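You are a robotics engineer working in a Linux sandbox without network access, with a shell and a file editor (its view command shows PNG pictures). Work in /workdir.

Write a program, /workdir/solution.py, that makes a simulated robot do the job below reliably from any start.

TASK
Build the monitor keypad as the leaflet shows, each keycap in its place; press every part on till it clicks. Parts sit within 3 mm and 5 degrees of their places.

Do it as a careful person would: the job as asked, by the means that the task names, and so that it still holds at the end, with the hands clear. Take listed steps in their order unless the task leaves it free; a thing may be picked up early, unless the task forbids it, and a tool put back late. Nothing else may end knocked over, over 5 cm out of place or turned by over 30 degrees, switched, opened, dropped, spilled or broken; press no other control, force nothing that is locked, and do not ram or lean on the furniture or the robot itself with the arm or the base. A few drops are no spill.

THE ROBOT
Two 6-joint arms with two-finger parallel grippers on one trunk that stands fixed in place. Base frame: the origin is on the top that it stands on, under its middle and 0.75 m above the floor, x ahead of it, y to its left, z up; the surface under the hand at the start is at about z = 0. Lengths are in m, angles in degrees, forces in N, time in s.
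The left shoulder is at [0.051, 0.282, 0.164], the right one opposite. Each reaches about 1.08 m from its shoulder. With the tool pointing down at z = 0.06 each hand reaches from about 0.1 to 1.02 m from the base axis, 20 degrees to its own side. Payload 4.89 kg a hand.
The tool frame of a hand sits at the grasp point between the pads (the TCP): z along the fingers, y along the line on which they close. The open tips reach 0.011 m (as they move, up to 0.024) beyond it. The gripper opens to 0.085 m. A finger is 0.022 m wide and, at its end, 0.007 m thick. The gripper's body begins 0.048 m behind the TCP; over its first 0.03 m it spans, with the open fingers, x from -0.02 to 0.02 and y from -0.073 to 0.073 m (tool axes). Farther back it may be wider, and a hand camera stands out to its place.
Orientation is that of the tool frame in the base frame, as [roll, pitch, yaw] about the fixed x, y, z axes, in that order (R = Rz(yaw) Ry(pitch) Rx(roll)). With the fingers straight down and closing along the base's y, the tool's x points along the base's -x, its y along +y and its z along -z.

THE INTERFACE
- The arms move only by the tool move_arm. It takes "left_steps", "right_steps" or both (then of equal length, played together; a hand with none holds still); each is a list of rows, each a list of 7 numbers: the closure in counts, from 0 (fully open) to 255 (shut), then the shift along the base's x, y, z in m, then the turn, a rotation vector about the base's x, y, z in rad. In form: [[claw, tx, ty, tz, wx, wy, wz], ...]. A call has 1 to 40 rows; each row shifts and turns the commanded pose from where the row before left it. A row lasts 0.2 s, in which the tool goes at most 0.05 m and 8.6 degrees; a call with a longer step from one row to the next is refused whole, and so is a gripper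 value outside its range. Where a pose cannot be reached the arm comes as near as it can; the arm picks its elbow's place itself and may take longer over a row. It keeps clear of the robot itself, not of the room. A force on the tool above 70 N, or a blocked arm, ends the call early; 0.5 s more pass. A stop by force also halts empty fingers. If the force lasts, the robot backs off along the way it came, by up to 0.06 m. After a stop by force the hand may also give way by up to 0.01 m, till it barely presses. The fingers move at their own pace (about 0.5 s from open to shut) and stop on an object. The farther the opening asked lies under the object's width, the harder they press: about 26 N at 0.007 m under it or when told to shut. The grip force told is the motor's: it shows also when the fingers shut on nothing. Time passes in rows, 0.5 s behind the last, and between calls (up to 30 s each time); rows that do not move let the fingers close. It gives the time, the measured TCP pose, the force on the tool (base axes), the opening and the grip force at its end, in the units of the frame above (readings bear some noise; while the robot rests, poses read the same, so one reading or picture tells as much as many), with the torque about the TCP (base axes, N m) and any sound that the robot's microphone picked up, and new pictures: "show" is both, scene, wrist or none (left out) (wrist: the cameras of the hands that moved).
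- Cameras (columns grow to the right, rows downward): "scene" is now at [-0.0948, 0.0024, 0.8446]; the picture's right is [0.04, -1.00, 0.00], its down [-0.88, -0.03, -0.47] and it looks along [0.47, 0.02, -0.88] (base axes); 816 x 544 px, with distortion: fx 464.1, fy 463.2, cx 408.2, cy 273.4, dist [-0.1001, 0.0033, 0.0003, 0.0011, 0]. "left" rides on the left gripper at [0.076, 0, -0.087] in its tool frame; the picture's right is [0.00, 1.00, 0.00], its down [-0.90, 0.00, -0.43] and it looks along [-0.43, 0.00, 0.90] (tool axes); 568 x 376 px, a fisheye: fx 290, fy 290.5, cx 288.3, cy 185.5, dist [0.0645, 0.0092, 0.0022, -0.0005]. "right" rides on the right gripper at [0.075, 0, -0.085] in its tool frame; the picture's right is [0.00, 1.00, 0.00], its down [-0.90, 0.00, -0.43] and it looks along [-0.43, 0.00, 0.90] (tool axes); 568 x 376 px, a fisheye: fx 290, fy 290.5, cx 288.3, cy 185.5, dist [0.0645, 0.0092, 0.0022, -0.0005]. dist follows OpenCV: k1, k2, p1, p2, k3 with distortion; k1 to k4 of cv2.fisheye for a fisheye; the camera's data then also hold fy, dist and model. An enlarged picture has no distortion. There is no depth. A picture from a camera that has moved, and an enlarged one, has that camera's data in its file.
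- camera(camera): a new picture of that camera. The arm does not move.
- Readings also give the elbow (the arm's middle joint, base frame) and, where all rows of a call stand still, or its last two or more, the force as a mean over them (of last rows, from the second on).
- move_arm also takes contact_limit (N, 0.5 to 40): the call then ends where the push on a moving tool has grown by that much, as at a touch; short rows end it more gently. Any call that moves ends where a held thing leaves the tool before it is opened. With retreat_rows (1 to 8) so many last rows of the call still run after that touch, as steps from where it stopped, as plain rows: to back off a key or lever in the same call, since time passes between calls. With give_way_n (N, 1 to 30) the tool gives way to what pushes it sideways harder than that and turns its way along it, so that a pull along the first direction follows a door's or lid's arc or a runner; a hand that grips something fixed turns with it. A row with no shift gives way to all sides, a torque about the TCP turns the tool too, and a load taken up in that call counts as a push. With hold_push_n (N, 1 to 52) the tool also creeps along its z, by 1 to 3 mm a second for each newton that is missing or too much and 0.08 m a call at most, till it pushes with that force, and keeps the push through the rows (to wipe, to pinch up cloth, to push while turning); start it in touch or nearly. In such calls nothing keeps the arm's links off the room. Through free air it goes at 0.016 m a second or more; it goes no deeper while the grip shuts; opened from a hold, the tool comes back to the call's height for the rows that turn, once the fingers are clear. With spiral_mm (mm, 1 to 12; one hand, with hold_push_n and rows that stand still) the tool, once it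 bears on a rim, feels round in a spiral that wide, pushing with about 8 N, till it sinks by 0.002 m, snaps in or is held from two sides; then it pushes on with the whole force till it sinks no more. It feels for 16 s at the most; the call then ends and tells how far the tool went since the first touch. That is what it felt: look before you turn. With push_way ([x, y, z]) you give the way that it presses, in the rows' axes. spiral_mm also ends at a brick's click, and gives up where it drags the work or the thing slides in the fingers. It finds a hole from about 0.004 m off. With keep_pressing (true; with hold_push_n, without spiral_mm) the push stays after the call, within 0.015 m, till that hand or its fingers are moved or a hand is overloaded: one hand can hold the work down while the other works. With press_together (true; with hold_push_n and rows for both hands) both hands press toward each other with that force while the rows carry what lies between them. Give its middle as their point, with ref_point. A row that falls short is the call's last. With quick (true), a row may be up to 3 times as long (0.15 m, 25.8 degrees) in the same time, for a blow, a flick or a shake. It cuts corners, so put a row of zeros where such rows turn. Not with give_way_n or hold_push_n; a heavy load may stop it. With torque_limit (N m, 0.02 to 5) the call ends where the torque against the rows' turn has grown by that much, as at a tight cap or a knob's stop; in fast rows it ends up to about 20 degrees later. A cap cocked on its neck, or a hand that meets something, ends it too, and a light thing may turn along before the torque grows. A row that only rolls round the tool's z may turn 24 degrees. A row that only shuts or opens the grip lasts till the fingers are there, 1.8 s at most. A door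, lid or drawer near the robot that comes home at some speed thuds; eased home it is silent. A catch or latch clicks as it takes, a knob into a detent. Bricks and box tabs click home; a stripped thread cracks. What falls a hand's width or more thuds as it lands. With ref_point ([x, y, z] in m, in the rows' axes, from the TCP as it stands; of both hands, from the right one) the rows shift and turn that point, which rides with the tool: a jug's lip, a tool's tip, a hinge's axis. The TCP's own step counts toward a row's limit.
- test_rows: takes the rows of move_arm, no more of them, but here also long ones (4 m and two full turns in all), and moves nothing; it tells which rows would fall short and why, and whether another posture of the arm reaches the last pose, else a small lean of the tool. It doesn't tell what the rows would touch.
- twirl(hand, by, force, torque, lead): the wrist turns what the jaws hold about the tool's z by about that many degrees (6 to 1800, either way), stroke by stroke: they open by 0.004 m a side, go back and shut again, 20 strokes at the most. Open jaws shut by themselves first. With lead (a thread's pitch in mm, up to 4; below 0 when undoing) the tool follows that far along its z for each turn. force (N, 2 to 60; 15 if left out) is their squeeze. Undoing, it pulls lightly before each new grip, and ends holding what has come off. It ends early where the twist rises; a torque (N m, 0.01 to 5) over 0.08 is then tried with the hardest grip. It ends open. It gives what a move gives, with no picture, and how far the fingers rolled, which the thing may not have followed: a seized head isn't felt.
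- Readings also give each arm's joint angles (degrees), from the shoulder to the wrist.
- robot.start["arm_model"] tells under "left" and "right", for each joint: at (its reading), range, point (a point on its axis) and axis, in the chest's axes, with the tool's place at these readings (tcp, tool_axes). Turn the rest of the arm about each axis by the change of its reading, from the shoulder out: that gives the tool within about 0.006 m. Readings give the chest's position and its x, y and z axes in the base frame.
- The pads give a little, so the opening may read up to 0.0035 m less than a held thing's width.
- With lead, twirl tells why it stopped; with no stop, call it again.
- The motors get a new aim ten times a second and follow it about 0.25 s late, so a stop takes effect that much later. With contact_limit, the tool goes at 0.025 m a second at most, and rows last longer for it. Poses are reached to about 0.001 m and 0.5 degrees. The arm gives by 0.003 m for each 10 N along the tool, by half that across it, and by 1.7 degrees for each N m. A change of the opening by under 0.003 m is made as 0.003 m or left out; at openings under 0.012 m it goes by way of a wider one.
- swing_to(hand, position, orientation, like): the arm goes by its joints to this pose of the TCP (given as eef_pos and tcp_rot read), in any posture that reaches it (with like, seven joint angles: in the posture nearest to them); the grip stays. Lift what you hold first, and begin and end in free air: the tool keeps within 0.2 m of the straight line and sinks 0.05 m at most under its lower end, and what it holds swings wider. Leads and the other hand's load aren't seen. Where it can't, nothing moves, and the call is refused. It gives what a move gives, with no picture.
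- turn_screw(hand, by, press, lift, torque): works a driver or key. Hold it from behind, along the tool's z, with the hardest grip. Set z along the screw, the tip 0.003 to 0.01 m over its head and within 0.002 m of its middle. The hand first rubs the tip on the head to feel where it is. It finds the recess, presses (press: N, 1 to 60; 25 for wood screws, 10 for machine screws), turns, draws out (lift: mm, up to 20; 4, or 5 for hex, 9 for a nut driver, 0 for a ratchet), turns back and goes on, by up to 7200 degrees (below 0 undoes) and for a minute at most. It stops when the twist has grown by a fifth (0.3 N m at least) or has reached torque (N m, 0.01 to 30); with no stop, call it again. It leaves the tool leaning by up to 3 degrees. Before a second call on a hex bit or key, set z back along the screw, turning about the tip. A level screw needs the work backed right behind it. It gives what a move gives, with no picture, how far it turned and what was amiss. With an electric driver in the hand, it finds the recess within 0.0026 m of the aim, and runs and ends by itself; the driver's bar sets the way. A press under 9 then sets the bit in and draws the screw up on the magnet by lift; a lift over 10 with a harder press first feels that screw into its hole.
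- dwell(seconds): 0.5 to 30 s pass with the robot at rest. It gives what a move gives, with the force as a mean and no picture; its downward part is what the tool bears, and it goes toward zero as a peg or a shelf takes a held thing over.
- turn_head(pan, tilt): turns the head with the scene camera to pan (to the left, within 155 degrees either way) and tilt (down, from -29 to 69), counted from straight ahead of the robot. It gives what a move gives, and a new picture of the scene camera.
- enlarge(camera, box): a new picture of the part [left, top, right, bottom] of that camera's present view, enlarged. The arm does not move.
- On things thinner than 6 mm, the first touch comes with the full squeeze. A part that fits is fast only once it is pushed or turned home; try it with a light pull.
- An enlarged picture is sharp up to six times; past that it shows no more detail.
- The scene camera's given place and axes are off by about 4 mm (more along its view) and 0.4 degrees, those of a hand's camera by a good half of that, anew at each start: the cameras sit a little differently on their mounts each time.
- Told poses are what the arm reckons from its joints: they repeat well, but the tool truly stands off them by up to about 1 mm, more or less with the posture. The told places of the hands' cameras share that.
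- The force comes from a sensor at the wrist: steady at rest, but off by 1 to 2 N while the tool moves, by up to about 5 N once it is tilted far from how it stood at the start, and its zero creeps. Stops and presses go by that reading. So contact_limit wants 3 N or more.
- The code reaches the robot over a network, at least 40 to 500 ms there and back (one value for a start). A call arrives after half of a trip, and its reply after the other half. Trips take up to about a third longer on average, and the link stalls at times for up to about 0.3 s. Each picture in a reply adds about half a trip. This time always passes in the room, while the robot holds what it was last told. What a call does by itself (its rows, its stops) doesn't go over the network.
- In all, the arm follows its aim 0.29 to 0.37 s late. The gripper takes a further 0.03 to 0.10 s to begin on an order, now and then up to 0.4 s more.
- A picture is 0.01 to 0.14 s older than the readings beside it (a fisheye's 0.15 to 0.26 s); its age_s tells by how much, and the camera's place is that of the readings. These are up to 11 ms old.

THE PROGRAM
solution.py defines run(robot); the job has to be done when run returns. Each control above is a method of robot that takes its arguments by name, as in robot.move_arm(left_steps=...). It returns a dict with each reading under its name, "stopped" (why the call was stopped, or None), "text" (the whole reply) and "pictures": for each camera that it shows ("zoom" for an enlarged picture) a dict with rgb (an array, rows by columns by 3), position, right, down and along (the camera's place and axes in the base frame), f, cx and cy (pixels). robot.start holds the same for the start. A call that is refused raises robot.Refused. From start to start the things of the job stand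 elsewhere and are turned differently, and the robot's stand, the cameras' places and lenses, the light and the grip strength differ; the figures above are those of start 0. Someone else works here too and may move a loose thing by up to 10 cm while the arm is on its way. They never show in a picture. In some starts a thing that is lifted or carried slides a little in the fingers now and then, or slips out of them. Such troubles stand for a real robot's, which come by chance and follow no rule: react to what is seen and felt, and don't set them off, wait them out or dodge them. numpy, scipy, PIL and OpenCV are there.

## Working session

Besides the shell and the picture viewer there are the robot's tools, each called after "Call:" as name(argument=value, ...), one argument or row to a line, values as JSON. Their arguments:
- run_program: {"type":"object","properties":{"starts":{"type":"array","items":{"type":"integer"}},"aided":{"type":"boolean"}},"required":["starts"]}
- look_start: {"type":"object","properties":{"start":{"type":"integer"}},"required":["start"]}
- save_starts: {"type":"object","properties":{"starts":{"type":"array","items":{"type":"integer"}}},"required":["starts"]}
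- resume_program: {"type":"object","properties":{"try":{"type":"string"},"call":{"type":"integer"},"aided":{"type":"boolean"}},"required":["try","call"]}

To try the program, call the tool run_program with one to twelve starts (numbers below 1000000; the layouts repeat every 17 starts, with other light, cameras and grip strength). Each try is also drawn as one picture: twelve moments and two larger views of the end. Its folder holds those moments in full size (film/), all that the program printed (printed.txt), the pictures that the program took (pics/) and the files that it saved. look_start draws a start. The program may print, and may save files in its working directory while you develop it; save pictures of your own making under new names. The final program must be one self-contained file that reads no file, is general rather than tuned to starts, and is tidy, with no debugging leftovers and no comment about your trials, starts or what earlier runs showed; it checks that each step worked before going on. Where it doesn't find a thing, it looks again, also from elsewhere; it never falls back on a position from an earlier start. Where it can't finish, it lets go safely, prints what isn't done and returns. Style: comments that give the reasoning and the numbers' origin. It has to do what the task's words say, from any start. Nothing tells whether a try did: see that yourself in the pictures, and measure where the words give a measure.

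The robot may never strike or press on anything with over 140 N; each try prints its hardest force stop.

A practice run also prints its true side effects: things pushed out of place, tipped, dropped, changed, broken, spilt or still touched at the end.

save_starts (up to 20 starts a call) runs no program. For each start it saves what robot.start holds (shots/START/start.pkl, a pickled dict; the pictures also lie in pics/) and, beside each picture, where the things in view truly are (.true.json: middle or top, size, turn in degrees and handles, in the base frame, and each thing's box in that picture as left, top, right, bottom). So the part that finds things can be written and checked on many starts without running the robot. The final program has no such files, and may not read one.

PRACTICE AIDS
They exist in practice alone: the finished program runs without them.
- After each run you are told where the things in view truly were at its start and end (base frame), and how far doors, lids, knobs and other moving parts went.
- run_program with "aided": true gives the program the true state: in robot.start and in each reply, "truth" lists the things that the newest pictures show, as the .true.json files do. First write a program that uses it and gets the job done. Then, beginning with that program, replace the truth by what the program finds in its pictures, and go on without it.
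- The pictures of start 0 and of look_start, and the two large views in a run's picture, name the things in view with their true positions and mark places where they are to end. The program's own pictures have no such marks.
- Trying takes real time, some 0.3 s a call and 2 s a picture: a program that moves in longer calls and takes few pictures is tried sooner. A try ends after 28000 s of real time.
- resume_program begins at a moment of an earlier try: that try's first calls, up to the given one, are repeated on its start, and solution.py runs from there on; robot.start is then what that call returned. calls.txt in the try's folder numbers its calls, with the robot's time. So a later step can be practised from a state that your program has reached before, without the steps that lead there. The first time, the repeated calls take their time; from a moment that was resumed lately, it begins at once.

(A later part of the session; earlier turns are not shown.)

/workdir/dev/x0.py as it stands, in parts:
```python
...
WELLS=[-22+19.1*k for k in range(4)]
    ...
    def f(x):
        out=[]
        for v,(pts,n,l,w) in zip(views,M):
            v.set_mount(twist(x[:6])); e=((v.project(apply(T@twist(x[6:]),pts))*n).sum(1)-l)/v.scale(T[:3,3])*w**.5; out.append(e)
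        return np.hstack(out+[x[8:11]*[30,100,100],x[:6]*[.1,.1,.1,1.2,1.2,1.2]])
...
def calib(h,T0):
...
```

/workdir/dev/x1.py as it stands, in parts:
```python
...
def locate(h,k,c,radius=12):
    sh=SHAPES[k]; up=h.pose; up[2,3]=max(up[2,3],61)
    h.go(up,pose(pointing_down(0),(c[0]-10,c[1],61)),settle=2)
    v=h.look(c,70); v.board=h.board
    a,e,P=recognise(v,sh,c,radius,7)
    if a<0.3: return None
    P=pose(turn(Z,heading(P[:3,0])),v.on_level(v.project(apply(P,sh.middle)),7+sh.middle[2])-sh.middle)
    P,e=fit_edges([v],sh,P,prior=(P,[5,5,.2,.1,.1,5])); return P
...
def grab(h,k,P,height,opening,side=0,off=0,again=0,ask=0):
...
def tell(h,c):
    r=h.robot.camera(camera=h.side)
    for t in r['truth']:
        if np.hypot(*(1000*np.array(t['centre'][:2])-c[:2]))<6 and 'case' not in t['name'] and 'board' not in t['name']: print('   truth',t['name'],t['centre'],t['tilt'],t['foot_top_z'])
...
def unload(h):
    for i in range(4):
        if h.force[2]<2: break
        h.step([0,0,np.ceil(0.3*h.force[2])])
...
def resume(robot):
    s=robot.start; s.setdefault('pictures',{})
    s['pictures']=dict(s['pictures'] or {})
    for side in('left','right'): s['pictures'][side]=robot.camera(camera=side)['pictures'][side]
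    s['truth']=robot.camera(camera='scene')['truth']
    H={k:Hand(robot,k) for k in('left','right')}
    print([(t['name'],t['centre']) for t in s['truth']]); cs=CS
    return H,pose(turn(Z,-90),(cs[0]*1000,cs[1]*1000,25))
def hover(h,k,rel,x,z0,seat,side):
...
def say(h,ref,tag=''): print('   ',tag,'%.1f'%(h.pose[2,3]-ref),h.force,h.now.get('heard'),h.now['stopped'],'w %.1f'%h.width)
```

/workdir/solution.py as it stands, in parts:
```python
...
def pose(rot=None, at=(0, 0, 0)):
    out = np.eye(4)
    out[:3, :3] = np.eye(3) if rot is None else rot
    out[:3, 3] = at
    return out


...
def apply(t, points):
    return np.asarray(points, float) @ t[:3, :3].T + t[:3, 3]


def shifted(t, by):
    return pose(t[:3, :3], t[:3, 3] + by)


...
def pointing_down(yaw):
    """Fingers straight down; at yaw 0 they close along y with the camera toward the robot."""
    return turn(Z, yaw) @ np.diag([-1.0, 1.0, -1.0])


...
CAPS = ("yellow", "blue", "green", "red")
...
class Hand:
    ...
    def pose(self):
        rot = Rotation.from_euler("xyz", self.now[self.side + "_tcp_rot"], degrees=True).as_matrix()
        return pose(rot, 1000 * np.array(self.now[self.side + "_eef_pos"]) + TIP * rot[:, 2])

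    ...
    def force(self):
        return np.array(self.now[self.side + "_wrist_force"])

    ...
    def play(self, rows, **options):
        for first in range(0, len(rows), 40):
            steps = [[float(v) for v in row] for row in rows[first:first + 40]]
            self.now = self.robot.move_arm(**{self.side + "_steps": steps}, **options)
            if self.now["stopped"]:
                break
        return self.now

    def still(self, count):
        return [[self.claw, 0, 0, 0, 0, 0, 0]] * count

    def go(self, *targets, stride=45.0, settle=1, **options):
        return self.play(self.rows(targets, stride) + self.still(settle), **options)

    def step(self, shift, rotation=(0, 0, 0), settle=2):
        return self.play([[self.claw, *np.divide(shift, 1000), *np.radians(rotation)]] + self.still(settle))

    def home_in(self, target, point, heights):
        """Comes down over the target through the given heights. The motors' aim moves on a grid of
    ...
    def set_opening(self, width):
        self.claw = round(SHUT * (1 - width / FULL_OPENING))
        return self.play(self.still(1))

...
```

Call:
resume_program(
  try="012_start2",
  call=194,
  aided=true,
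)

```text
start 2: the program ran to its end; ended at 607 s after 175 calls; force stops 0; side effects: none; picture: runs/015_start2/film.png
truly, at the start (base frame, m): black key switch middle [0.53, 0.251, 0.015], turned -11.0 degrees; black key switch middle [0.45, 0.052, 0.015], turned -171.0 degrees; black key switch middle [0.229, 0.175, 0.015], turned 8.0 degrees; black key switch middle [0.469, 0.111, 0.015], turned 2.0 degrees; yellow keycap middle [0.292, -0.229, 0.012], turned -17.0 degrees; blue keycap middle [0.458, 0.013, 0.012], turned 19.0 degrees; green keycap middle [0.512, -0.263, 0.012], turned -42.0 degrees; red keycap middle [0.425, -0.096, 0.012], turned -48.0 degrees; blue display module middle [0.234, -0.13, 0.015], turned -133.0 degrees; black volume knob middle [0.332, -0.308, 0.015], turned 137.0 degrees; leaflet middle [0.646, -0.005, 0.133], turned -90.0 degrees; feet carton middle [0.688, -0.435, 0.025], turned -83.0 degrees; ribbons carton middle [0.668, -0.555, 0.025], turned -88.0 degrees; grey keypad case middle [0.378, -0.005, 0.022], turned -90.0 degrees; green kit board middle [0.378, -0.005, 0.008], turned -90.0 degrees; bezel clips carton middle [0.688, 0.345, 0.021], turned -96.0 degrees
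truly, at the end (base frame, m): black key switch middle [0.378, 0.018, 0.026], turned -90.0 degrees; black key switch middle [0.378, -0.001, 0.026], turned 90.0 degrees; black key switch middle [0.378, -0.02, 0.026], turned 90.0 degrees; black key switch middle [0.378, -0.039, 0.024], turned 90.0 degrees; yellow keycap middle [0.378, 0.018, 0.035], turned -90.0 degrees; blue keycap middle [0.378, -0.001, 0.035], turned -90.0 degrees; green keycap middle [0.378, -0.021, 0.035], turned 90.0 degrees; red keycap middle [0.378, -0.039, 0.033], turned 0.0 degrees; blue display module middle [0.378, 0.052, 0.027], turned 90.0 degrees; black volume knob middle [0.332, -0.308, 0.015], turned 137.0 degrees; grey keypad case middle [0.378, -0.004, 0.022], turned -90.0 degrees; green kit board middle [0.378, -0.005, 0.008], turned -90.0 degrees; leaflet middle [0.646, -0.005, 0.133], turned -90.0 degrees; yellow cloth middle [0.404, 0.422, 0.022], its own corners [[0.294, 0.391, 0.001], [0.417, 0.385, 0.001], [0.448, 0.503, 0.001], [0.375, 0.368, 0.022]], 18% lying open; bezel clips carton middle [0.688, 0.345, 0.021], turned -96.0 degrees; hinges carton middle [0.678, 0.465, 0.026], turned -93.0 degrees
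1.1  2.2 10.2] None None w 17.9
    dwell 0.0 [-0.9  2.2  9.9] None None w 17.9
    dwell -0.1 [-1.1  1.8 10. ] None None w 17.9
    dwell -0.6 [-1.4  1.6 10.8] None None w 17.9
    dwell -0.6 [-1.1  0.9 10.8] None None w 17.9
    dwell -0.7 [-1.4  1.1 10.7] None None w 17.9
   truth black key switch [0.379, -0.021, 0.027] 0 [0.019, 0.035]
   truth green keycap [0.379, -0.021, 0.037] 1 [0.032, 0.042]
   press -0.8:2.5(-1,-2) -2.6:2.2(-1,-1) SNAP
   truth black key switch [0.379, -0.021, 0.026] 2 [0.018, 0.034]
   truth green keycap [0.379, -0.021, 0.035] 2 [0.03, 0.04]
   pull -2.8:8.3(-0,3) -2.8:5.6(-0,3) -2.7:3.9(0,1) -2.5:0.9(0,1) -2.4:-2.4(-0,1) -1.7:-3.4(0,1) -0.7:-3.8(-0,0) 0.0:-3.5(-1,1) 0.9:-3.2(-0,1) 1.7:-3.3(-0,1) 2.8:-3.6(-0,1) 3.6:-3.9(0,1) 5.5:-2.8(0,1)
   truth black key switch [0.379, -0.022, 0.034] 3 [0.025, 0.043]
   truth green keycap [0.378, -0.022, 0.043] 2 [0.038, 0.048]
   truth black key switch [0.379, -0.022, 0.031] 2 [0.023, 0.04]
   truth green keycap [0.379, -0.022, 0.04] 2 [0.035, 0.046]
red h 0.5 open 22 ask 0 -> z 7.3 f 0.4 y err 0.06 w [17.9]
   in hand [-2.22  0.    0.28] [-1.83 -0.25 -1.19] 0.56 rot(tool) [-1.66  2.57  1.16] w 17.9
   press 6.5:-0.1(-0,-0) 6.1:1.5(-1,-1) 5.6:1.8(-1,-1) 1.6:-5.0(-2,0) 1.0:-13.6(0,2) -0.5:-6.5(-1,1) -0.7:-3.3(-0,-1) -0.8:-0.7(-2,-1) -1.6:-1.7(-0,1) -2.5:-1.4(-0,-1) -3.6:0.6(-1,-2) SNAP
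   truth black key switch [0.378, -0.039, 0.024] 1 [0.016, 0.032]
   truth red keycap [0.378, -0.039, 0.033] 1 [0.028, 0.038]
    tap 6 -4.8 [ 0.9 -5.3 11.7] None None w 17.9
   truth black key switch [0.378, -0.039, 0.024] 0 [0.015, 0.032]
   truth red keycap [0.378, -0.039, 0.033] 0 [0.028, 0.038]
    tap 7 -5.2 [ 1.1 -5.8 10.7] None None w 17.9
   truth black key switch [0.378, -0.039, 0.023] 0 [0.015, 0.032]
   truth red keycap [0.378, -0.039, 0.033] 0 [0.028, 0.037]
    tap 8 -5.2 [ 0.9 -6.  10.4] None None w 17.9
   truth black key switch [0.378, -0.039, 0.023] 0 [0.015, 0.032]
   truth red keycap [0.378, -0.039, 0.033] 0 [0.028, 0.037]
    tap 9 -5.2 [ 0.8 -5.8 10.7] None None w 17.9
   truth black key switch [0.378, -0.039, 0.023] 0 [0.015, 0.032]
   truth red keycap [0.378, -0.039, 0.033] 0 [0.028, 0.037]
    tap 10 -5.2 [ 1.  -5.6 10.3] None None w 17.9
   truth black key switch [0.378, -0.039, 0.023] 0 [0.015, 0.032]
   truth red keycap [0.378, -0.039, 0.033] 0 [0.028, 0.037]
   truth black key switch [0.378, -0.039, 0.024] 0 [0.015, 0.032]
   truth red keycap [0.378, -0.039, 0.033] 0 [0.028, 0.038]
```

```bash
cd /workdir && cut -c1-400 runs/015_start2/printed.txt | head -42
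```

```text
[('black key switch', [0.379, 0.018, 0.028]), ('black key switch', [0.379, -0.001, 0.027]), ('black key switch', [0.379, -0.02, 0.028]), ('black key switch', [0.379, -0.04, 0.028]), ('yellow keycap', [0.292, -0.229, 0.012]), ('blue keycap', [0.458, 0.013, 0.012]), ('green keycap', [0.512, -0.263, 0.012]), ('red keycap', [0.425, -0.096, 0.012]), ('blue display module', [0.379, 0.052, 0.027]), ('bla
right [-0.31 -0.23 -1.13  0.15 -0.04 -0.03 -0.4   0.67 -0.   -0.   -0.   -0.53] 0.17276901392954894
yellow h 0.5 open 22 ask 0 -> z 7.4 f 0.6 y err -0.10 w [17.9]
   in hand [1.99 0.   0.4 ] [ 2.72  0.03 -1.  ] 0.58 rot(tool) [-0.91  1.73  0.18] w 17.9
   press 4.8:-0.3(0,-0) 4.1:0.2(1,-1) 3.8:2.4(1,-0) 2.4:3.0(0,0)
   truth black key switch [0.379, 0.018, 0.028] 0 [0.02, 0.036]
   truth yellow keycap [0.379, 0.018, 0.039] 2 [0.033, 0.044]
   press 2.2:2.3(-0,-0) 2.2:2.2(-0,-0) 2.0:5.2(-1,1) 1.7:6.6(-2,-1) 1.0:8.2(-2,0) 0.8:9.1(0,0) -0.7:9.6(-4,-2) SNAP
   truth black key switch [0.379, 0.018, 0.026] 2 [0.018, 0.035]
   truth yellow keycap [0.379, 0.018, 0.035] 1 [0.03, 0.041]
   pull -1.0:9.0(-2,2) -1.0:6.8(-2,-0) -0.9:3.7(-1,3) -0.9:1.2(-1,1) -0.8:-1.7(-1,0) 0.1:-2.4(-1,-0) 1.0:-2.9(-1,0)
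   truth black key switch [0.379, 0.018, 0.028] 1 [0.02, 0.036]
   truth yellow keycap [0.379, 0.018, 0.037] 1 [0.032, 0.042]
     -0.8 [-0.3  1.5  0.7] None None w 17.9
   truth black key switch [0.379, 0.018, 0.026] 2 [0.018, 0.034]
   truth yellow keycap [0.379, 0.018, 0.035] 2 [0.03, 0.04]
blue h 0.5 open 22 ask 0 -> z 7.1 f 0.0 y err 0.23 w [17.9]
   in hand [1.91 0.   0.58] [2.26 0.04 0.68] 0.66 rot(tool) [ 0.29  2.2  -0.18] w 17.9
   press 4.3:-0.1(0,0) 3.4:-0.1(0,0) 2.4:-0.4(0,1) 1.7:0.6(0,1) 0.8:-1.0(0,1) 0.7:1.4(-0,1) 0.5:4.2(-1,0)
   truth black key switch [0.379, -0.002, 0.027] 1 [0.019, 0.035]
   truth blue keycap [0.379, -0.001, 0.037] 2 [0.032, 0.043]
    fast -2.6 [ 0.6 -0.4  3.5] snap None w 17.9
   truth black key switch [0.379, -0.001, 0.026] 1 [0.018, 0.034]
   truth blue keycap [0.379, -0.001, 0.035] 1 [0.03, 0.04]
   truth black key switch [0.379, -0.001, 0.026] 1 [0.018, 0.034]
   truth blue keycap [0.379, -0.001, 0.035] 1 [0.03, 0.04]
green h 0.5 open 22 ask 0 -> z 7.6 f 0.3 y err -0.05 w [17.9]
   in hand [-2.05  0.    0.71] [-2.54  0.14 -0.49] 0.66 rot(tool) [-5.59  1.47  0.25] w 17.9
   press 4.3:0.7(0,-0) 3.1:0.9(-0,-0) 2.1:0.3(-0,1) 1.8:1.6(-1,3) 0.7:2.3(-0,1) 0.7:2.7(-0,3)
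   truth black key switch [0.379, -0.021, 0.028] 1 [0.02, 0.036]
   truth green keycap [0.379, -0.021, 0.038] 1 [0.033, 0.043]
    dwell 0.0 [-1.1  2.2 10.2] None None w 17.9
    dwell 0.0 [-0.9  2.2  9.9] None None w 17.9
    dwell -0.1 [-1.1  1.8 10. ] None None w 17.9
    dwell -0.6 [-1.4  1.6 10.8] None None w 17.9
    dwell -0.6 [-1.1  0.9 10.8] None None w 17.9
    dwell -0.7 [-1.4  1.1 10.7] None None w 17.9
   truth black key switch [0.379, -0.021, 0.027] 0 [0.019, 0.035]
   truth green keycap [0.379, -0.021, 0.037] 1 [0.032, 0.042]
   press -0.8:2.5(-1,-2) -2.6:2.2(-1,-1) SNAP
   truth black key switch [0.379, -0.021, 0.026] 2 [0.018, 0.034]
   truth green keycap [0.379, -0.021, 0.035] 2 [0.03, 0.04]
```

```bash
cd /workdir && cat > dev/e11.py <<'E'
CS=(0.378,-0.005)
AT=dict(yellow=(292,-229,12),blue=(458,13,12),green=(512,-263,12),red=(425,-96,12),knob=(332,-308,15))
def walk(h,ref,d,n,limit=22,until=None,stop=False):
    out=[]
    for i in range(n):
        h.step([0,0,d],settle=3); f=h.force-h.f0
        out.append('%.1f:%.1f%s'%(h.pose[2,3]-ref,f[2],' '+h.now['heard'].upper() if h.now.get('heard') else ''))
        if abs(f[2])>limit or (until is not None and (h.pose[2,3]-ref-until)*d>0) or (stop and h.now.get('heard')): break
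    print('   up' if d>0 else '   down',' '.join(out))
def run(robot):
    H,T0=resume(robot)
    h=H['right']; h.case=calib(h,T0)
    for n in (0,1):
        S=apply(h.case,[WELLS[n],0,0]); G=pose(pointing_down(-90),S+Z*1)
        h.set_opening(24); h.go(shifted(G,30*Z),shifted(G,8*Z)); h.home_in(G,np.zeros(3),(4,2,0)); h.f0=h.force
        h.set_opening(0); ref=h.pose[2,3]; say(h,ref,'grip')
        walk(h,ref,1,20,until=2 if n==0 else 8); tell(h,S)
        if n==0:
            h.set_opening(24); tell(h,S); h.now=robot.dwell(seconds=5); tell(h,S)
        else:
            walk(h,ref,-1,20,until=-0.5,stop=True); walk(h,ref,1,9,until=1); walk(h,ref,-1,3,limit=2); h.set_opening(24); tell(h,S)
        h.go(shifted(h.pose,30*Z))
    for n,k in ((2,'green'),(3,'red')):
        side=-1; x=WELLS[n]; S=apply(h.case,[x,0,0])
        if n==2:
            h.set_opening(0); h.go(pose(pointing_down(90),S+30*Z),pose(pointing_down(90),S+14*Z),settle=3); h.f0=h.force; ref=35.5
            walk(h,ref,-1,22,until=-6); walk(h,ref,1,10,until=0); tell(h,S); h.go(shifted(h.pose,30*Z))
        P=locate(h,k,np.array(AT[k],float))
        if P is None: continue
        rel,G=grab(h,k,P,0.5,22,off=-2*side)
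        ref=hover(h,k,rel,x,10.5,6.7,side); h.f0=h.force
        walk(h,ref,-1,25,until=-7,stop=True); tell(h,S)
        walk(h,ref,1,20,until=0.3); tell(h,S)
        h.set_opening(25); tell(h,S); h.now=robot.dwell(seconds=10); tell(h,S); h.go(shifted(h.pose,18*Z),settle=2)
E
cat src/*.py dev/x0.py dev/x1.py dev/e11.py > solution.py; sed -i "s/print(\[(t\['name'\],t\['centre'\]) for t in s\['truth'\]\]); //" solution.py dev/x1.py
```

```text
(no output)
```

Call:
resume_program(
  try="012_start2",
  call=194,
  aided=true,
)

```text
start 2: the program ran to its end; ended at 669 s after 204 calls; force stops 1, the hardest at 70 N; side effects: none; picture: runs/016_start2/film.png
truly, at the start (base frame, m): black key switch middle [0.53, 0.251, 0.015], turned -11.0 degrees; black key switch middle [0.45, 0.052, 0.015], turned -171.0 degrees; black key switch middle [0.229, 0.175, 0.015], turned 8.0 degrees; black key switch middle [0.469, 0.111, 0.015], turned 2.0 degrees; yellow keycap middle [0.292, -0.229, 0.012], turned -17.0 degrees; blue keycap middle [0.458, 0.013, 0.012], turned 19.0 degrees; green keycap middle [0.512, -0.263, 0.012], turned -42.0 degrees; red keycap middle [0.425, -0.096, 0.012], turned -48.0 degrees; blue display module middle [0.234, -0.13, 0.015], turned -133.0 degrees; black volume knob middle [0.332, -0.308, 0.015], turned 137.0 degrees; leaflet middle [0.646, -0.005, 0.133], turned -90.0 degrees; feet carton middle [0.688, -0.435, 0.025], turned -83.0 degrees; ribbons carton middle [0.668, -0.555, 0.025], turned -88.0 degrees; grey keypad case middle [0.378, -0.005, 0.022], turned -90.0 degrees; green kit board middle [0.378, -0.005, 0.008], turned -90.0 degrees; bezel clips carton middle [0.688, 0.345, 0.021], turned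 -96.0 degrees
truly, at the end (base frame, m): black key switch middle [0.379, 0.017, 0.028], turned -90.0 degrees; black key switch middle [0.379, -0.002, 0.027], turned 90.0 degrees; black key switch middle [0.379, -0.022, 0.024], turned 90.0 degrees; black key switch middle [0.379, -0.041, 0.024], turned 90.0 degrees; yellow keycap middle [0.292, -0.229, 0.012], turned -17.0 degrees; blue keycap middle [0.458, 0.013, 0.012], turned 19.0 degrees; green keycap middle [0.379, -0.022, 0.033], turned 90.0 degrees; red keycap middle [0.379, -0.041, 0.033], turned 0.0 degrees; blue display module middle [0.379, 0.051, 0.027], turned 90.0 degrees; black volume knob middle [0.332, -0.308, 0.015], turned 137.0 degrees; grey keypad case middle [0.379, -0.005, 0.022], turned -90.0 degrees; green kit board middle [0.378, -0.005, 0.008], turned -90.0 degrees; leaflet middle [0.646, -0.005, 0.133], turned -90.0 degrees; yellow cloth middle [0.404, 0.422, 0.022], its own corners [[0.294, 0.391, 0.001], [0.417, 0.385, 0.001], [0.448, 0.503, 0.001], [0.375, 0.368, 0.022]], 18% lying open; bezel clips carton middle [0.688, 0.345, 0.021], turned -96.0 degrees; hinges carton middle [0.678, 0.465, 0.026], turned -93.0 degrees
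.9 5.2:-3.3 4.3:-2.8 4.1:-0.8 3.8:1.5 3.5:1.7 2.5:2.0 1.0:1.7 0.1:2.9 0.1:5.0 0.0:7.8 0.0:10.5 0.0:12.7 -0.2:14.6 -0.3:14.9 -0.7:18.2
   up -0.7:15.2 -0.7:12.7 -0.7:10.0 -0.7:7.5 -0.7:4.9 -0.7:2.5 -0.7:-0.3 -0.6:-3.1 0.0:-4.1
   down -0.6:-2.8
   truth black key switch [0.378, -0.001, 0.027] 1 [0.018, 0.035]
   down 4.0:0.1 2.6:0.4 1.7:0.3 0.7:0.1 -0.3:-0.2 -0.4:2.5 -0.4:5.2 -0.6:7.6 -0.7:10.2 -0.7:10.0 -0.9:12.9 -1.2:14.4 -2.4:14.3 -3.4:13.3 -4.2:15.5 -4.6:17.1 -4.7:18.3 -4.8:20.3 -4.9:23.0
   up -4.9:20.7 -4.8:18.3 -4.8:15.2 -4.8:12.7 -4.7:10.3 -4.7:10.3 -4.6:7.7 -4.5:5.7 -4.4:2.9 -4.3:0.4
   truth black key switch [0.379, -0.02, 0.024] 0 [0.015, 0.032]
green h 0.5 open 22 ask 0 -> z 7.9 f 0.5 y err -0.25 w [17.9]
   in hand [-1.63  0.    0.97] [-2.88 -0.06  2.76] 0.71 rot(tool) [0.2  0.94 0.14] w 17.9
   down 4.7:0.2 3.7:0.6 2.6:0.5 1.6:1.0 0.5:0.8 -0.3:1.2 -1.6:1.4 -2.4:1.8 -3.2:0.8 -3.2:1.2 -3.4:5.4 -4.6:5.6 -4.6:5.4 -4.7:8.5 -4.7:10.7 -4.9:13.3 -6.0:13.9 SNAP
   truth black key switch [0.379, -0.021, 0.024] 0 [0.015, 0.032]
   truth green keycap [0.379, -0.021, 0.033] 1 [0.028, 0.038]
   up -6.0:11.3 -6.0:8.5 -6.0:6.5 -6.0:3.5 -6.0:0.5 -5.9:-2.5 -4.8:-3.0 -4.8:-3.0 -3.5:-4.0 -2.9:-3.3 -1.6:-3.7 -0.9:-4.6 0.7:-3.6
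   truth black key switch [0.379, -0.022, 0.03] 1 [0.022, 0.038]
   truth green keycap [0.379, -0.022, 0.039] 1 [0.034, 0.044]
   truth black key switch [0.379, -0.022, 0.024] 1 [0.016, 0.032]
   truth green keycap [0.379, -0.022, 0.033] 1 [0.028, 0.038]
   truth black key switch [0.379, -0.022, 0.024] 1 [0.016, 0.032]
   truth green keycap [0.379, -0.022, 0.033] 1 [0.028, 0.038]
red h 0.5 open 22 ask 0 -> z 8.3 f 0.4 y err -0.04 w [17.9]
   in hand [-2.11  0.    2.63] [-1.65 -0.2   2.3 ] 0.66 rot(tool) [-6.91  3.1   0.81] w 17.6
   down 5.0:0.1 3.9:0.2 3.4:1.7 3.4:5.8 3.3:8.2 1.6:6.1 1.6:8.4 1.2:10.1 0.5:12.5 0.3:13.4 -0.6:14.0 -1.5:13.0 -3.1:11.9 SNAP
   truth black key switch [0.379, -0.04, 0.024] 2 [0.016, 0.032]
   truth red keycap [0.379, -0.04, 0.033] 1 [0.028, 0.038]
   up -3.4:8.3 -3.4:5.4 -3.3:3.0 -3.3:0.0 -3.1:-2.8 -1.9:-2.9 -1.9:-2.4 -0.7:-3.0 0.3:-3.5 1.2:-3.6
   truth black key switch [0.379, -0.04, 0.029] 2 [0.02, 0.037]
   truth red keycap [0.379, -0.04, 0.038] 1 [0.033, 0.043]
   truth black key switch [0.379, -0.041, 0.024] 0 [0.016, 0.032]
   truth red keycap [0.379, -0.041, 0.033] 0 [0.028, 0.038]
   truth black key switch [0.379, -0.041, 0.024] 0 [0.016, 0.032]
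   truth red keycap [0.379, -0.041, 0.033] 0 [0.028, 0.038]
```

```bash
cd /workdir && cut -c1-400 runs/016_start2/printed.txt | head -14
```

```text
right [ 0.28 -0.33 -1.08  0.12 -0.26 -0.09 -0.37  0.65 -0.   -0.   -0.   -0.56] 0.17582696985228816
    grip 0.0 [-0.1  0.7  0.6] None None w 15.7
   up 1.3:0.0 2.2:-3.4
   truth black key switch [0.379, 0.017, 0.03] 1 [0.022, 0.039]
   truth black key switch [0.379, 0.018, 0.028] 1 [0.02, 0.037]
   truth black key switch [0.379, 0.018, 0.028] 1 [0.02, 0.037]
    grip 0.0 [-1.2  1.   0.4] None None w 15.7
   up 0.1:-0.7 0.7:-2.7 1.6:-3.2 3.1:-4.8 4.3:-4.5 5.1:-5.0 6.0:-4.7 7.1:-4.5 7.7:-4.3 9.3:-4.6
   truth black key switch [0.379, -0.001, 0.036] 2 [0.028, 0.045]
   down 8.2:-4.0 7.3:-3.4 6.3:-2.9 5.2:-3.3 4.3:-2.8 4.1:-0.8 3.8:1.5 3.5:1.7 2.5:2.0 1.0:1.7 0.1:2.9 0.1:5.0 0.0:7.8 0.0:10.5 0.0:12.7 -0.2:14.6 -0.3:14.9 -0.7:18.2
   up -0.7:15.2 -0.7:12.7 -0.7:10.0 -0.7:7.5 -0.7:4.9 -0.7:2.5 -0.7:-0.3 -0.6:-3.1 0.0:-4.1
   down -0.6:-2.8
   truth black key switch [0.378, -0.001, 0.027] 1 [0.018, 0.035]
   down 4.0:0.1 2.6:0.4 1.7:0.3 0.7:0.1 -0.3:-0.2 -0.4:2.5 -0.4:5.2 -0.6:7.6 -0.7:10.2 -0.7:10.0 -0.9:12.9 -1.2:14.4 -2.4:14.3 -3.4:13.3 -4.2:15.5 -4.6:17.1 -4.7:18.3 -4.8:20.3 -4.9:23.0
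```

```bash
cd /workdir && sed '/^def run(robot)/,$d' dev/e11.py > dev/x2.py && cat >> dev/x2.py <<'E'
def touch(h,f=2.0,n=14):
    for i in range(n):
        h.step([0,0,-1],settle=2)
        if h.force[2]-h.f0[2]>f: break
    return h.pose[2,3],h.force[2]-h.f0[2]
E
cat > dev/e12.py <<'E'
def run(robot):
    H,T0=resume(robot)
    h=H['right']; h.case=calib(h,T0)
    for n,k in enumerate(CAPS):
        side=1 if n<2 else -1; x=WELLS[n]; S=apply(h.case,[x,0,0]); R=pointing_down(-90*side)
        P=locate(h,k,np.array(AT[k],float))
        if P is None: continue
        rel,G=grab(h,k,P,0.5,22,off=-2*side)
        if h.width<10: continue
        ref=hover(h,k,rel,x,10.5,6.7,side); h.f0=h.force
        walk(h,ref,-1,12,limit=5); unload(h); h.set_opening(25); h.go(shifted(h.pose,18*Z),settle=2); tell(h,S)
        h.set_opening(0); h.go(pose(R,S+21*Z),settle=3); h.f0=h.force
        print('   touch %.1f %.1f'%touch(h))
        for d in ((8,9,10,11,12),(10,11,12,13),(12,13,14),(14,15))[n]:
            h.play([[h.claw,0,0,-d/1000,0,0,0],[h.claw,0,0,(d+3)/1000,0,0,0]]+h.still(2)); heard=h.now.get('heard'); h.f0=h.force
            print('   tap',d,heard,'touch %.1f %.1f'%touch(h)); tell(h,S)
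            if heard: break
        h.go(shifted(h.pose,18*Z),settle=2)
E
cat src/*.py dev/x0.py dev/x1.py dev/x2.py dev/e12.py > solution.py
```

```text
(no output)
```

Call:
resume_program(
  try="012_start2",
  call=194,
  aided=true,
)

```text
start 2: the program ran to its end; ended at 602 s after 187 calls; force stops 0; side effects: none; picture: runs/017_start2/film.png
truly, at the start (base frame, m): black key switch middle [0.53, 0.251, 0.015], turned -11.0 degrees; black key switch middle [0.45, 0.052, 0.015], turned -171.0 degrees; black key switch middle [0.229, 0.175, 0.015], turned 8.0 degrees; black key switch middle [0.469, 0.111, 0.015], turned 2.0 degrees; yellow keycap middle [0.292, -0.229, 0.012], turned -17.0 degrees; blue keycap middle [0.458, 0.013, 0.012], turned 19.0 degrees; green keycap middle [0.512, -0.263, 0.012], turned -42.0 degrees; red keycap middle [0.425, -0.096, 0.012], turned -48.0 degrees; blue display module middle [0.234, -0.13, 0.015], turned -133.0 degrees; black volume knob middle [0.332, -0.308, 0.015], turned 137.0 degrees; leaflet middle [0.646, -0.005, 0.133], turned -90.0 degrees; feet carton middle [0.688, -0.435, 0.025], turned -83.0 degrees; ribbons carton middle [0.668, -0.555, 0.025], turned -88.0 degrees; grey keypad case middle [0.378, -0.005, 0.022], turned -90.0 degrees; green kit board middle [0.378, -0.005, 0.008], turned -90.0 degrees; bezel clips carton middle [0.688, 0.345, 0.021], turned -96.0 degrees
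truly, at the end (base frame, m): black key switch middle [0.379, 0.018, 0.026], turned -90.0 degrees; black key switch middle [0.379, -0.001, 0.027], turned 90.0 degrees; black key switch middle [0.379, -0.02, 0.026], turned 90.0 degrees; black key switch middle [0.379, -0.039, 0.026], turned 90.0 degrees; yellow keycap middle [0.379, 0.018, 0.036], turned -90.0 degrees; blue keycap middle [0.379, -0.001, 0.036], turned -90.0 degrees; green keycap middle [0.379, -0.02, 0.036], turned 90.0 degrees; red keycap middle [0.379, -0.039, 0.035], turned 0.0 degrees; blue display module middle [0.379, 0.052, 0.027], turned 90.0 degrees; black volume knob middle [0.332, -0.308, 0.015], turned 137.0 degrees; grey keypad case middle [0.379, -0.004, 0.022], turned -90.0 degrees; green kit board middle [0.378, -0.005, 0.008], turned -90.0 degrees; leaflet middle [0.646, -0.005, 0.133], turned -90.0 degrees; yellow cloth middle [0.404, 0.422, 0.022], its own corners [[0.294, 0.391, 0.001], [0.417, 0.385, 0.001], [0.448, 0.503, 0.001], [0.375, 0.368, 0.022]], 18% lying open; bezel clips carton middle [0.688, 0.345, 0.021], turned -96.0 degrees; hinges carton middle [0.678, 0.465, 0.026], turned -93.0 degrees
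right [ 0.08 -0.   -1.08  0.2  -0.18 -0.05 -0.4   0.77 -0.   -0.   -0.   -0.56] 0.174813567988809
yellow h 0.5 open 22 ask 0 -> z 7.4 f 0.3 y err -0.31 w [18.5]
   in hand [1.75 0.   0.63] [ 2.2  -0.07 -0.4 ] 0.63 rot(tool) [3.2  1.49 0.43] w 18.5
   down 4.2:0.7 3.4:0.8 2.0:0.0 1.9:2.8 1.7:4.6 1.7:4.4 1.7:7.3
   truth black key switch [0.379, 0.018, 0.028] 2 [0.02, 0.037]
   truth yellow keycap [0.379, 0.018, 0.038] 2 [0.033, 0.044]
   touch 42.8 2.9
   tap 8 None touch 42.0 2.5
   truth black key switch [0.379, 0.018, 0.027] 2 [0.019, 0.036]
   truth yellow keycap [0.379, 0.018, 0.037] 2 [0.032, 0.043]
   tap 9 None touch 41.3 4.0
   truth black key switch [0.379, 0.018, 0.027] 2 [0.018, 0.035]
   truth yellow keycap [0.379, 0.018, 0.037] 2 [0.032, 0.042]
   tap 10 snap touch 40.1 4.4
   truth black key switch [0.379, 0.018, 0.026] 3 [0.018, 0.035]
   truth yellow keycap [0.379, 0.018, 0.036] 3 [0.03, 0.041]
blue h 0.5 open 22 ask 0 -> z 7.6 f -0.3 y err -0.21 w [17.9]
   in hand [1.91 0.   0.6 ] [ 2.84  0.01 -0.52] 0.60 rot(tool) [-0.19  1.03  0.46] w 17.9
   down 5.1:0.4 4.0:1.0 3.0:1.0 2.1:1.1 1.9:3.3 1.8:6.0
   truth black key switch [0.379, -0.001, 0.027] 1 [0.019, 0.035]
   truth blue keycap [0.379, -0.002, 0.037] 1 [0.032, 0.043]
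   touch 41.8 4.5
   tap 10 snap touch 40.3 2.8
   truth black key switch [0.379, -0.001, 0.027] 1 [0.018, 0.035]
   truth blue keycap [0.379, -0.001, 0.036] 1 [0.03, 0.041]
green h 0.5 open 22 ask 0 -> z 7.4 f 0.8 y err -0.21 w [17.9]
   in hand [-2.13  0.    0.44] [-1.37 -0.18 -0.54] 0.62 rot(tool) [-0.38  2.71  1.1 ] w 17.9
   down 5.1:0.1 4.0:0.4 3.0:0.0 1.9:0.0 1.6:2.1 1.4:4.9 1.1:7.8
   truth black key switch [0.379, -0.02, 0.028] 0 [0.02, 0.036]
   truth green keycap [0.379, -0.02, 0.038] 0 [0.033, 0.043]
   touch 42.5 2.4
   tap 12 snap touch 40.1 3.3
   truth black key switch [0.379, -0.02, 0.026] 0 [0.018, 0.035]
   truth green keycap [0.379, -0.02, 0.036] 0 [0.031, 0.041]
red h 0.5 open 22 ask 0 -> z 7.5 f 1.2 y err 0.20 w [17.9]
   in hand [-2.09  0.    0.58] [-1.84 -0.24 -1.11] 0.61 rot(tool) [-1.34  2.8   0.72] w 17.9
   down 4.7:0.4 3.7:0.4 3.2:2.7 3.2:3.6 3.2:6.4
   truth black key switch [0.379, -0.039, 0.028] 1 [0.02, 0.037]
   truth red keycap [0.379, -0.039, 0.039] 1 [0.034, 0.044]
   touch 43.1 2.9
   tap 14 snap touch 39.9 3.1
   truth black key switch [0.379, -0.039, 0.026] 2 [0.018, 0.035]
   truth red keycap [0.379, -0.039, 0.035] 2 [0.03, 0.041]
```

```bash
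cd /workdir && cut -c1-300 runs/017_start2/printed.txt | head -30
```

```text
right [ 0.08 -0.   -1.08  0.2  -0.18 -0.05 -0.4   0.77 -0.   -0.   -0.   -0.56] 0.174813567988809
yellow h 0.5 open 22 ask 0 -> z 7.4 f 0.3 y err -0.31 w [18.5]
   in hand [1.75 0.   0.63] [ 2.2  -0.07 -0.4 ] 0.63 rot(tool) [3.2  1.49 0.43] w 18.5
   down 4.2:0.7 3.4:0.8 2.0:0.0 1.9:2.8 1.7:4.6 1.7:4.4 1.7:7.3
   truth black key switch [0.379, 0.018, 0.028] 2 [0.02, 0.037]
   truth yellow keycap [0.379, 0.018, 0.038] 2 [0.033, 0.044]
   touch 42.8 2.9
   tap 8 None touch 42.0 2.5
   truth black key switch [0.379, 0.018, 0.027] 2 [0.019, 0.036]
   truth yellow keycap [0.379, 0.018, 0.037] 2 [0.032, 0.043]
   tap 9 None touch 41.3 4.0
   truth black key switch [0.379, 0.018, 0.027] 2 [0.018, 0.035]
   truth yellow keycap [0.379, 0.018, 0.037] 2 [0.032, 0.042]
   tap 10 snap touch 40.1 4.4
   truth black key switch [0.379, 0.018, 0.026] 3 [0.018, 0.035]
   truth yellow keycap [0.379, 0.018, 0.036] 3 [0.03, 0.041]
blue h 0.5 open 22 ask 0 -> z 7.6 f -0.3 y err -0.21 w [17.9]
   in hand [1.91 0.   0.6 ] [ 2.84  0.01 -0.52] 0.60 rot(tool) [-0.19  1.03  0.46] w 17.9
   down 5.1:0.4 4.0:1.0 3.0:1.0 2.1:1.1 1.9:3.3 1.8:6.0
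   truth black key switch [0.379, -0.001, 0.027] 1 [0.019, 0.035]
   truth blue keycap [0.379, -0.002, 0.037] 1 [0.032, 0.043]
   touch 41.8 4.5
   tap 10 snap touch 40.3 2.8
   truth black key switch [0.379, -0.001, 0.027] 1 [0.018, 0.035]
   truth blue keycap [0.379, -0.001, 0.036] 1 [0.03, 0.041]
green h 0.5 open 22 ask 0 -> z 7.4 f 0.8 y err -0.21 w [17.9]
   in hand [-2.13  0.    0.44] [-1.37 -0.18 -0.54] 0.62 rot(tool) [-0.38  2.71  1.1 ] w 17.9
   down 5.1:0.1 4.0:0.4 3.0:0.0 1.9:0.0 1.6:2.1 1.4:4.9 1.1:7.8
   truth black key switch [0.379, -0.02, 0.028] 0 [0.02, 0.036]
   truth green keycap [0.379, -0.02, 0.038] 0 [0.033, 0.043]
```

```bash
cd /workdir && cat dev/e4.py dev/tfind.py dev/vis.py dev/showlog.py; sed -n 1,200p dev/e5.py | grep -n -i "pickle\|keep\|DATA\|tile" ; python3 - <<'E'
import pickle
d=pickle.load(open('runs/007_start4/data.pkl','rb'))
print(type(d), len(d))
for x in (d.items() if isinstance(d,dict) else d):
    print(str(x)[:150].replace('\n',' '))
E
```

```text
def sproj(p, X):
    d=np.array(X)-p['position']; x=d@p['right']/(d@p['along']); y=d@p['down']/(d@p['along'])
    k=p['dist']; r2=x*x+y*y; s=1+k[0]*r2+k[1]*r2*r2
    return p['f']*x*s+p['cx'], p['fy']*y*s+p['cy']
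def pack(p):
    p=dict(p); p['rgb']=cv2.imencode('.jpg',p['rgb'],[cv2.IMWRITE_JPEG_QUALITY,98,cv2.IMWRITE_JPEG_SAMPLING_FACTOR,cv2.IMWRITE_JPEG_SAMPLING_FACTOR_444])[1]; return p
def run(robot):
    h=H(robot); D=[]
    T=[t for t in robot.start['truth'] if any(k in t['name'] for k in('switch','keycap','display','knob'))]
    L=truth(robot,'leaflet')[0]['centre']
    cs=truth(robot,'case'); case=np.array(cs[0]['centre']) if cs else np.array([round((L[0]-0.268-0.028)/0.05)*0.05+0.028,round((L[1]+0.005)/0.05)*0.05-0.005,0.022])
    for hand,sg in (('left',1),('right',-1)):
        p,_=h.pose(hand); h.goto(hand,[p[0],p[1],0.36]); h.goto(hand,[0.45,sg*0.36,0.36])
    r=robot.turn_head(pan=0,tilt=62); p=r['pictures']['scene']
    D.append(dict(what='scene',pic=pack(p)))
    for x in (0.48,0.22):
        for y in (0.29,0,-0.29):
            u,v=sproj(p,[x,y,0.01])
            D.append(dict(what='tile',pic=pack(robot.enlarge(camera='scene',box=[int(u-102),int(v-68),int(u+102),int(v+68)])['pictures']['zoom'])))
    for hand,sg in (('left',1),('right',-1)):
        h.goto(hand,[0.35,sg*0.25,0.2])
        for yaw,z,off in ((0,0.10,(0.02,0)),(-90,0.10,(0,-0.02)),(90,0.10,(0,0.02))):
            h.goto(hand,[case[0]+off[0],case[1]+sg*off[1],z],down(sg*yaw),still=2)
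            D.append(dict(what='case',hand=hand,pic=pack(h.zoom(hand,case,half=170)['pictures']['zoom'])))
        for t in T:
            c=np.array(t['centre'])
            if (c[1]>-0.03)!=(sg>0) or np.hypot(c[0]-0.06,c[1]-sg*0.42)<0.27: continue
            h.goto(hand,[c[0]-0.01,c[1],0.085],down(0),still=2)
            D.append(dict(what='part',t=t,hand=hand,pic=pack(h.zoom(hand,c,half=75)['pictures']['zoom'])))
            h.goto(hand,[c[0]-0.01,c[1],0.085],down(-60*sg),still=2)
            D.append(dict(what='part',t=t,hand=hand,pic=pack(h.zoom(hand,c,half=75)['pictures']['zoom'])))
        h.goto(hand,[0.35,sg*0.3,0.2],down(0)); h.goto(hand,[0.45,sg*0.36,0.36])
    pickle.dump(dict(D=D,truth=robot.start['truth'],case=case),open('data.pkl','wb'))
import sys,time; sys.path.insert(0,'/workdir/dev')
from vis import *
g=loadsrc('39'); globals().update(g)
np.set_printoptions(precision=1, suppress=True, linewidth=200)
M=pickle.load(open('/workdir/dev/mounts.pkl','rb'))
def kind(n): return 'switch' if 'switch' in n else 'display' if 'display' in n else 'knob' if 'knob' in n else n.split()[0]
ims=[]; rng=np.random.default_rng(0); t0=time.time(); n=0; st={}
for s in (4,6,8,13,10,29):
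    d=pickle.load(open(f'/workdir/runs/007_start{s}/data.pkl','rb')); last=None
    for e in d['D']:
        if e['what']=='case': last=board_colour(unpack(e['pic'])['rgb'].astype(np.float32))
        if e['what']!='part': continue
        t=e['t']; m,Tc=M[s,e['hand']]; off=Tc[:3,3]-np.r_[d['case'][:2]*1000,25]; v=View(unpack(e['pic']),m); k=kind(t['name']); sh=SHAPES[k]
        v.board=board_colour(v.rgb); v.board=last if v.board is None else v.board
        c=np.array(t['centre'])*1000+off
        a,sup,T=recognise(v,sh,c+np.r_[rng.uniform(-6,6,2),0],12,7); n+=1
        err=apply(T,sh.middle)-c; tilt=angle(T[:3,2],Z); dy=wrap(heading(T[:3,0])-t['yaw'],360/sh.symmetry)
        bad=np.abs(err).max()>1.6 or abs(tilt-t['tilt'])>3 or (abs(dy)>3 and k!='knob' and not t['tilt'])
        if not bad: st.setdefault(k,[]).append((a,sup,np.abs(err).max(),abs(tilt-t['tilt'])))
        if bad or t['tilt']:
            print(len(ims),s,k,'%.2f %.2f'%(a,sup),err,'tilt %.1f/%d dyaw %.1f'%(tilt,t['tilt'],dy))
            ims.append(draw(g,v,[(sh,T)],(c,sh.radius*1.5),215))
print((time.time()-t0)/n,n)
np.set_printoptions(precision=2)
for k,v in st.items(): print(k,len(v),np.min(v,0),np.mean(v,0))
sheet(ims[:24],6)
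import glob,pickle,json
def loadsrc(upto='99'):
    g={}
    for f in sorted(glob.glob('/workdir/src/*.py')):
        if f.split('/')[-1][:2]<=upto: exec(compile(open(f).read(),f,'exec'),g)
    return g
def draw(g,view,items,crop=None,size=400,gain=1.0):
    import cv2,numpy as np
    if crop is None: c=view.size/2; half=view.size[0]/2
    else: c=view.project(crop[0]); half=crop[1]*view.scale(crop[0])
    k=size/2/half; M=np.array([[k,0,size/2-k*c[0]],[0,k,size/2-k*c[1]]])
    im=cv2.warpAffine(view.rgb,M,(size,size),flags=cv2.INTER_CUBIC)
    im=np.clip(255*(np.clip(im*gain,0,255)/200)**0.75,0,255).astype(np.uint8)[...,::-1].copy()
    for shape,place in items:
        p,_=shape.visible_edges(g['apply'](g['inverse'](place),view.eye))
        for u in (view.project(g['apply'](place,p))-c)*k+size/2: cv2.circle(im,(int(u[0]*16),int(u[1]*16)),14,(0,255,255),-1,cv2.LINE_AA,4)
    return im
def sheet(ims,cols,path='/tmp/a.png'):
    import cv2,numpy as np
    ims=list(ims)+[np.zeros_like(ims[0])]*(-len(ims)%cols)
    cv2.imwrite(path,np.vstack([np.hstack(ims[i:i+cols]) for i in range(0,len(ims),cols)]))
def loadpic(path):
    import cv2,numpy as np
    j=json.load(open(path[:-4]+'.json')); j['rgb']=cv2.imread(path)[...,::-1]; return j
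def unpack(p):
    import cv2
    p=dict(p); p['rgb']=cv2.imdecode(p['rgb'],1); return p
import sys; sys.path.insert(0,'/workdir/dev')
from vis import *
g=loadsrc('39'); globals().update(g)
def mkview(p):
    rgb=cv2.imdecode(p['rgb'],1); t=p['told']
    v=View(dict(rgb=rgb,right=t[:3,0],down=t[:3,1],along=t[:3,2],position=t[:3,3]/1000,f=p['f'],cx=p['c'][0],cy=p['c'][1]))
    v.set_mount(inverse(v.told)@p['pose']); return v
WELLS=[-22+19.1*k for k in range(4)]
SH=dict(SHAPES); SH['case']=Shape([mark('dark',0.1,circle(4.0,(x,y),16)) for x in(-75,75) for y in(-17,17)]+[mark('dark',0,rectangle(16.1,at=(x,0))) for x in WELLS]+[mark('dark',0,rectangle(12,4.4,(-56,0)))])
if __name__=='__main__':
    L=pickle.load(open(sys.argv[1]+'/log.pkl','rb')); size=int(sys.argv[2]); cols=int(sys.argv[3]); sel=sys.argv[4:]
    ims=[]
    for i,(tag,p,items) in enumerate(L):
        if tag in sel or str(i) in sel:
            v=mkview(p); im=draw(g,v,[(SH[k],T) for k,T in items],None,size); cv2.putText(im,f'{i} {tag}',(3,14),0,.5,(0,255,255),1); ims.append(im)
    sheet(ims,cols)
1:import pickle
35:def keep(tag,v,items=()):
52:    for v in views: keep('case',v,[('case',T)])
63:    keep('pick',v,[(k,P2)]); keep('pick',v2,[(k,P2)])
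73:    P2,e=fit_edges([v],sh,P,prior=(P,[2,2,1,3,3,3])); keep('hand',v,[(k,P2)])
80:    keep('over',h.look(S[:3,3],200),[('case',h.case)])
86:    keep('in',h.look(S[:3,3],60),[(k,h.pose@rel)])
88:    h.set_opening(30); st(h,'open'); h.go(shifted(h.pose,25*Z),settle=2); v=h.look(S[:3,3],70); keep('after',v,[])
105:    pickle.dump(LOG,open('log.pkl','wb'))
<class 'dict'> 3
('D', [{'what': 'scene', 'pic': {'position': array([-0.095 ,  0.    ,  0.8442]), 'right': array([-4.e-04, -1.e+00,  0.e+00]), 'down': array([-8.824e-0
('truth', [{'name': 'black key switch', 'centre': [0.428, 0.334, 0.007], 'size': [0.016, 0.016, 0.016], 'yaw': -117.0, 'tilt': 140, 'foot_top_z': [-0.
('case', array([ 0.378, -0.005,  0.022]))
```

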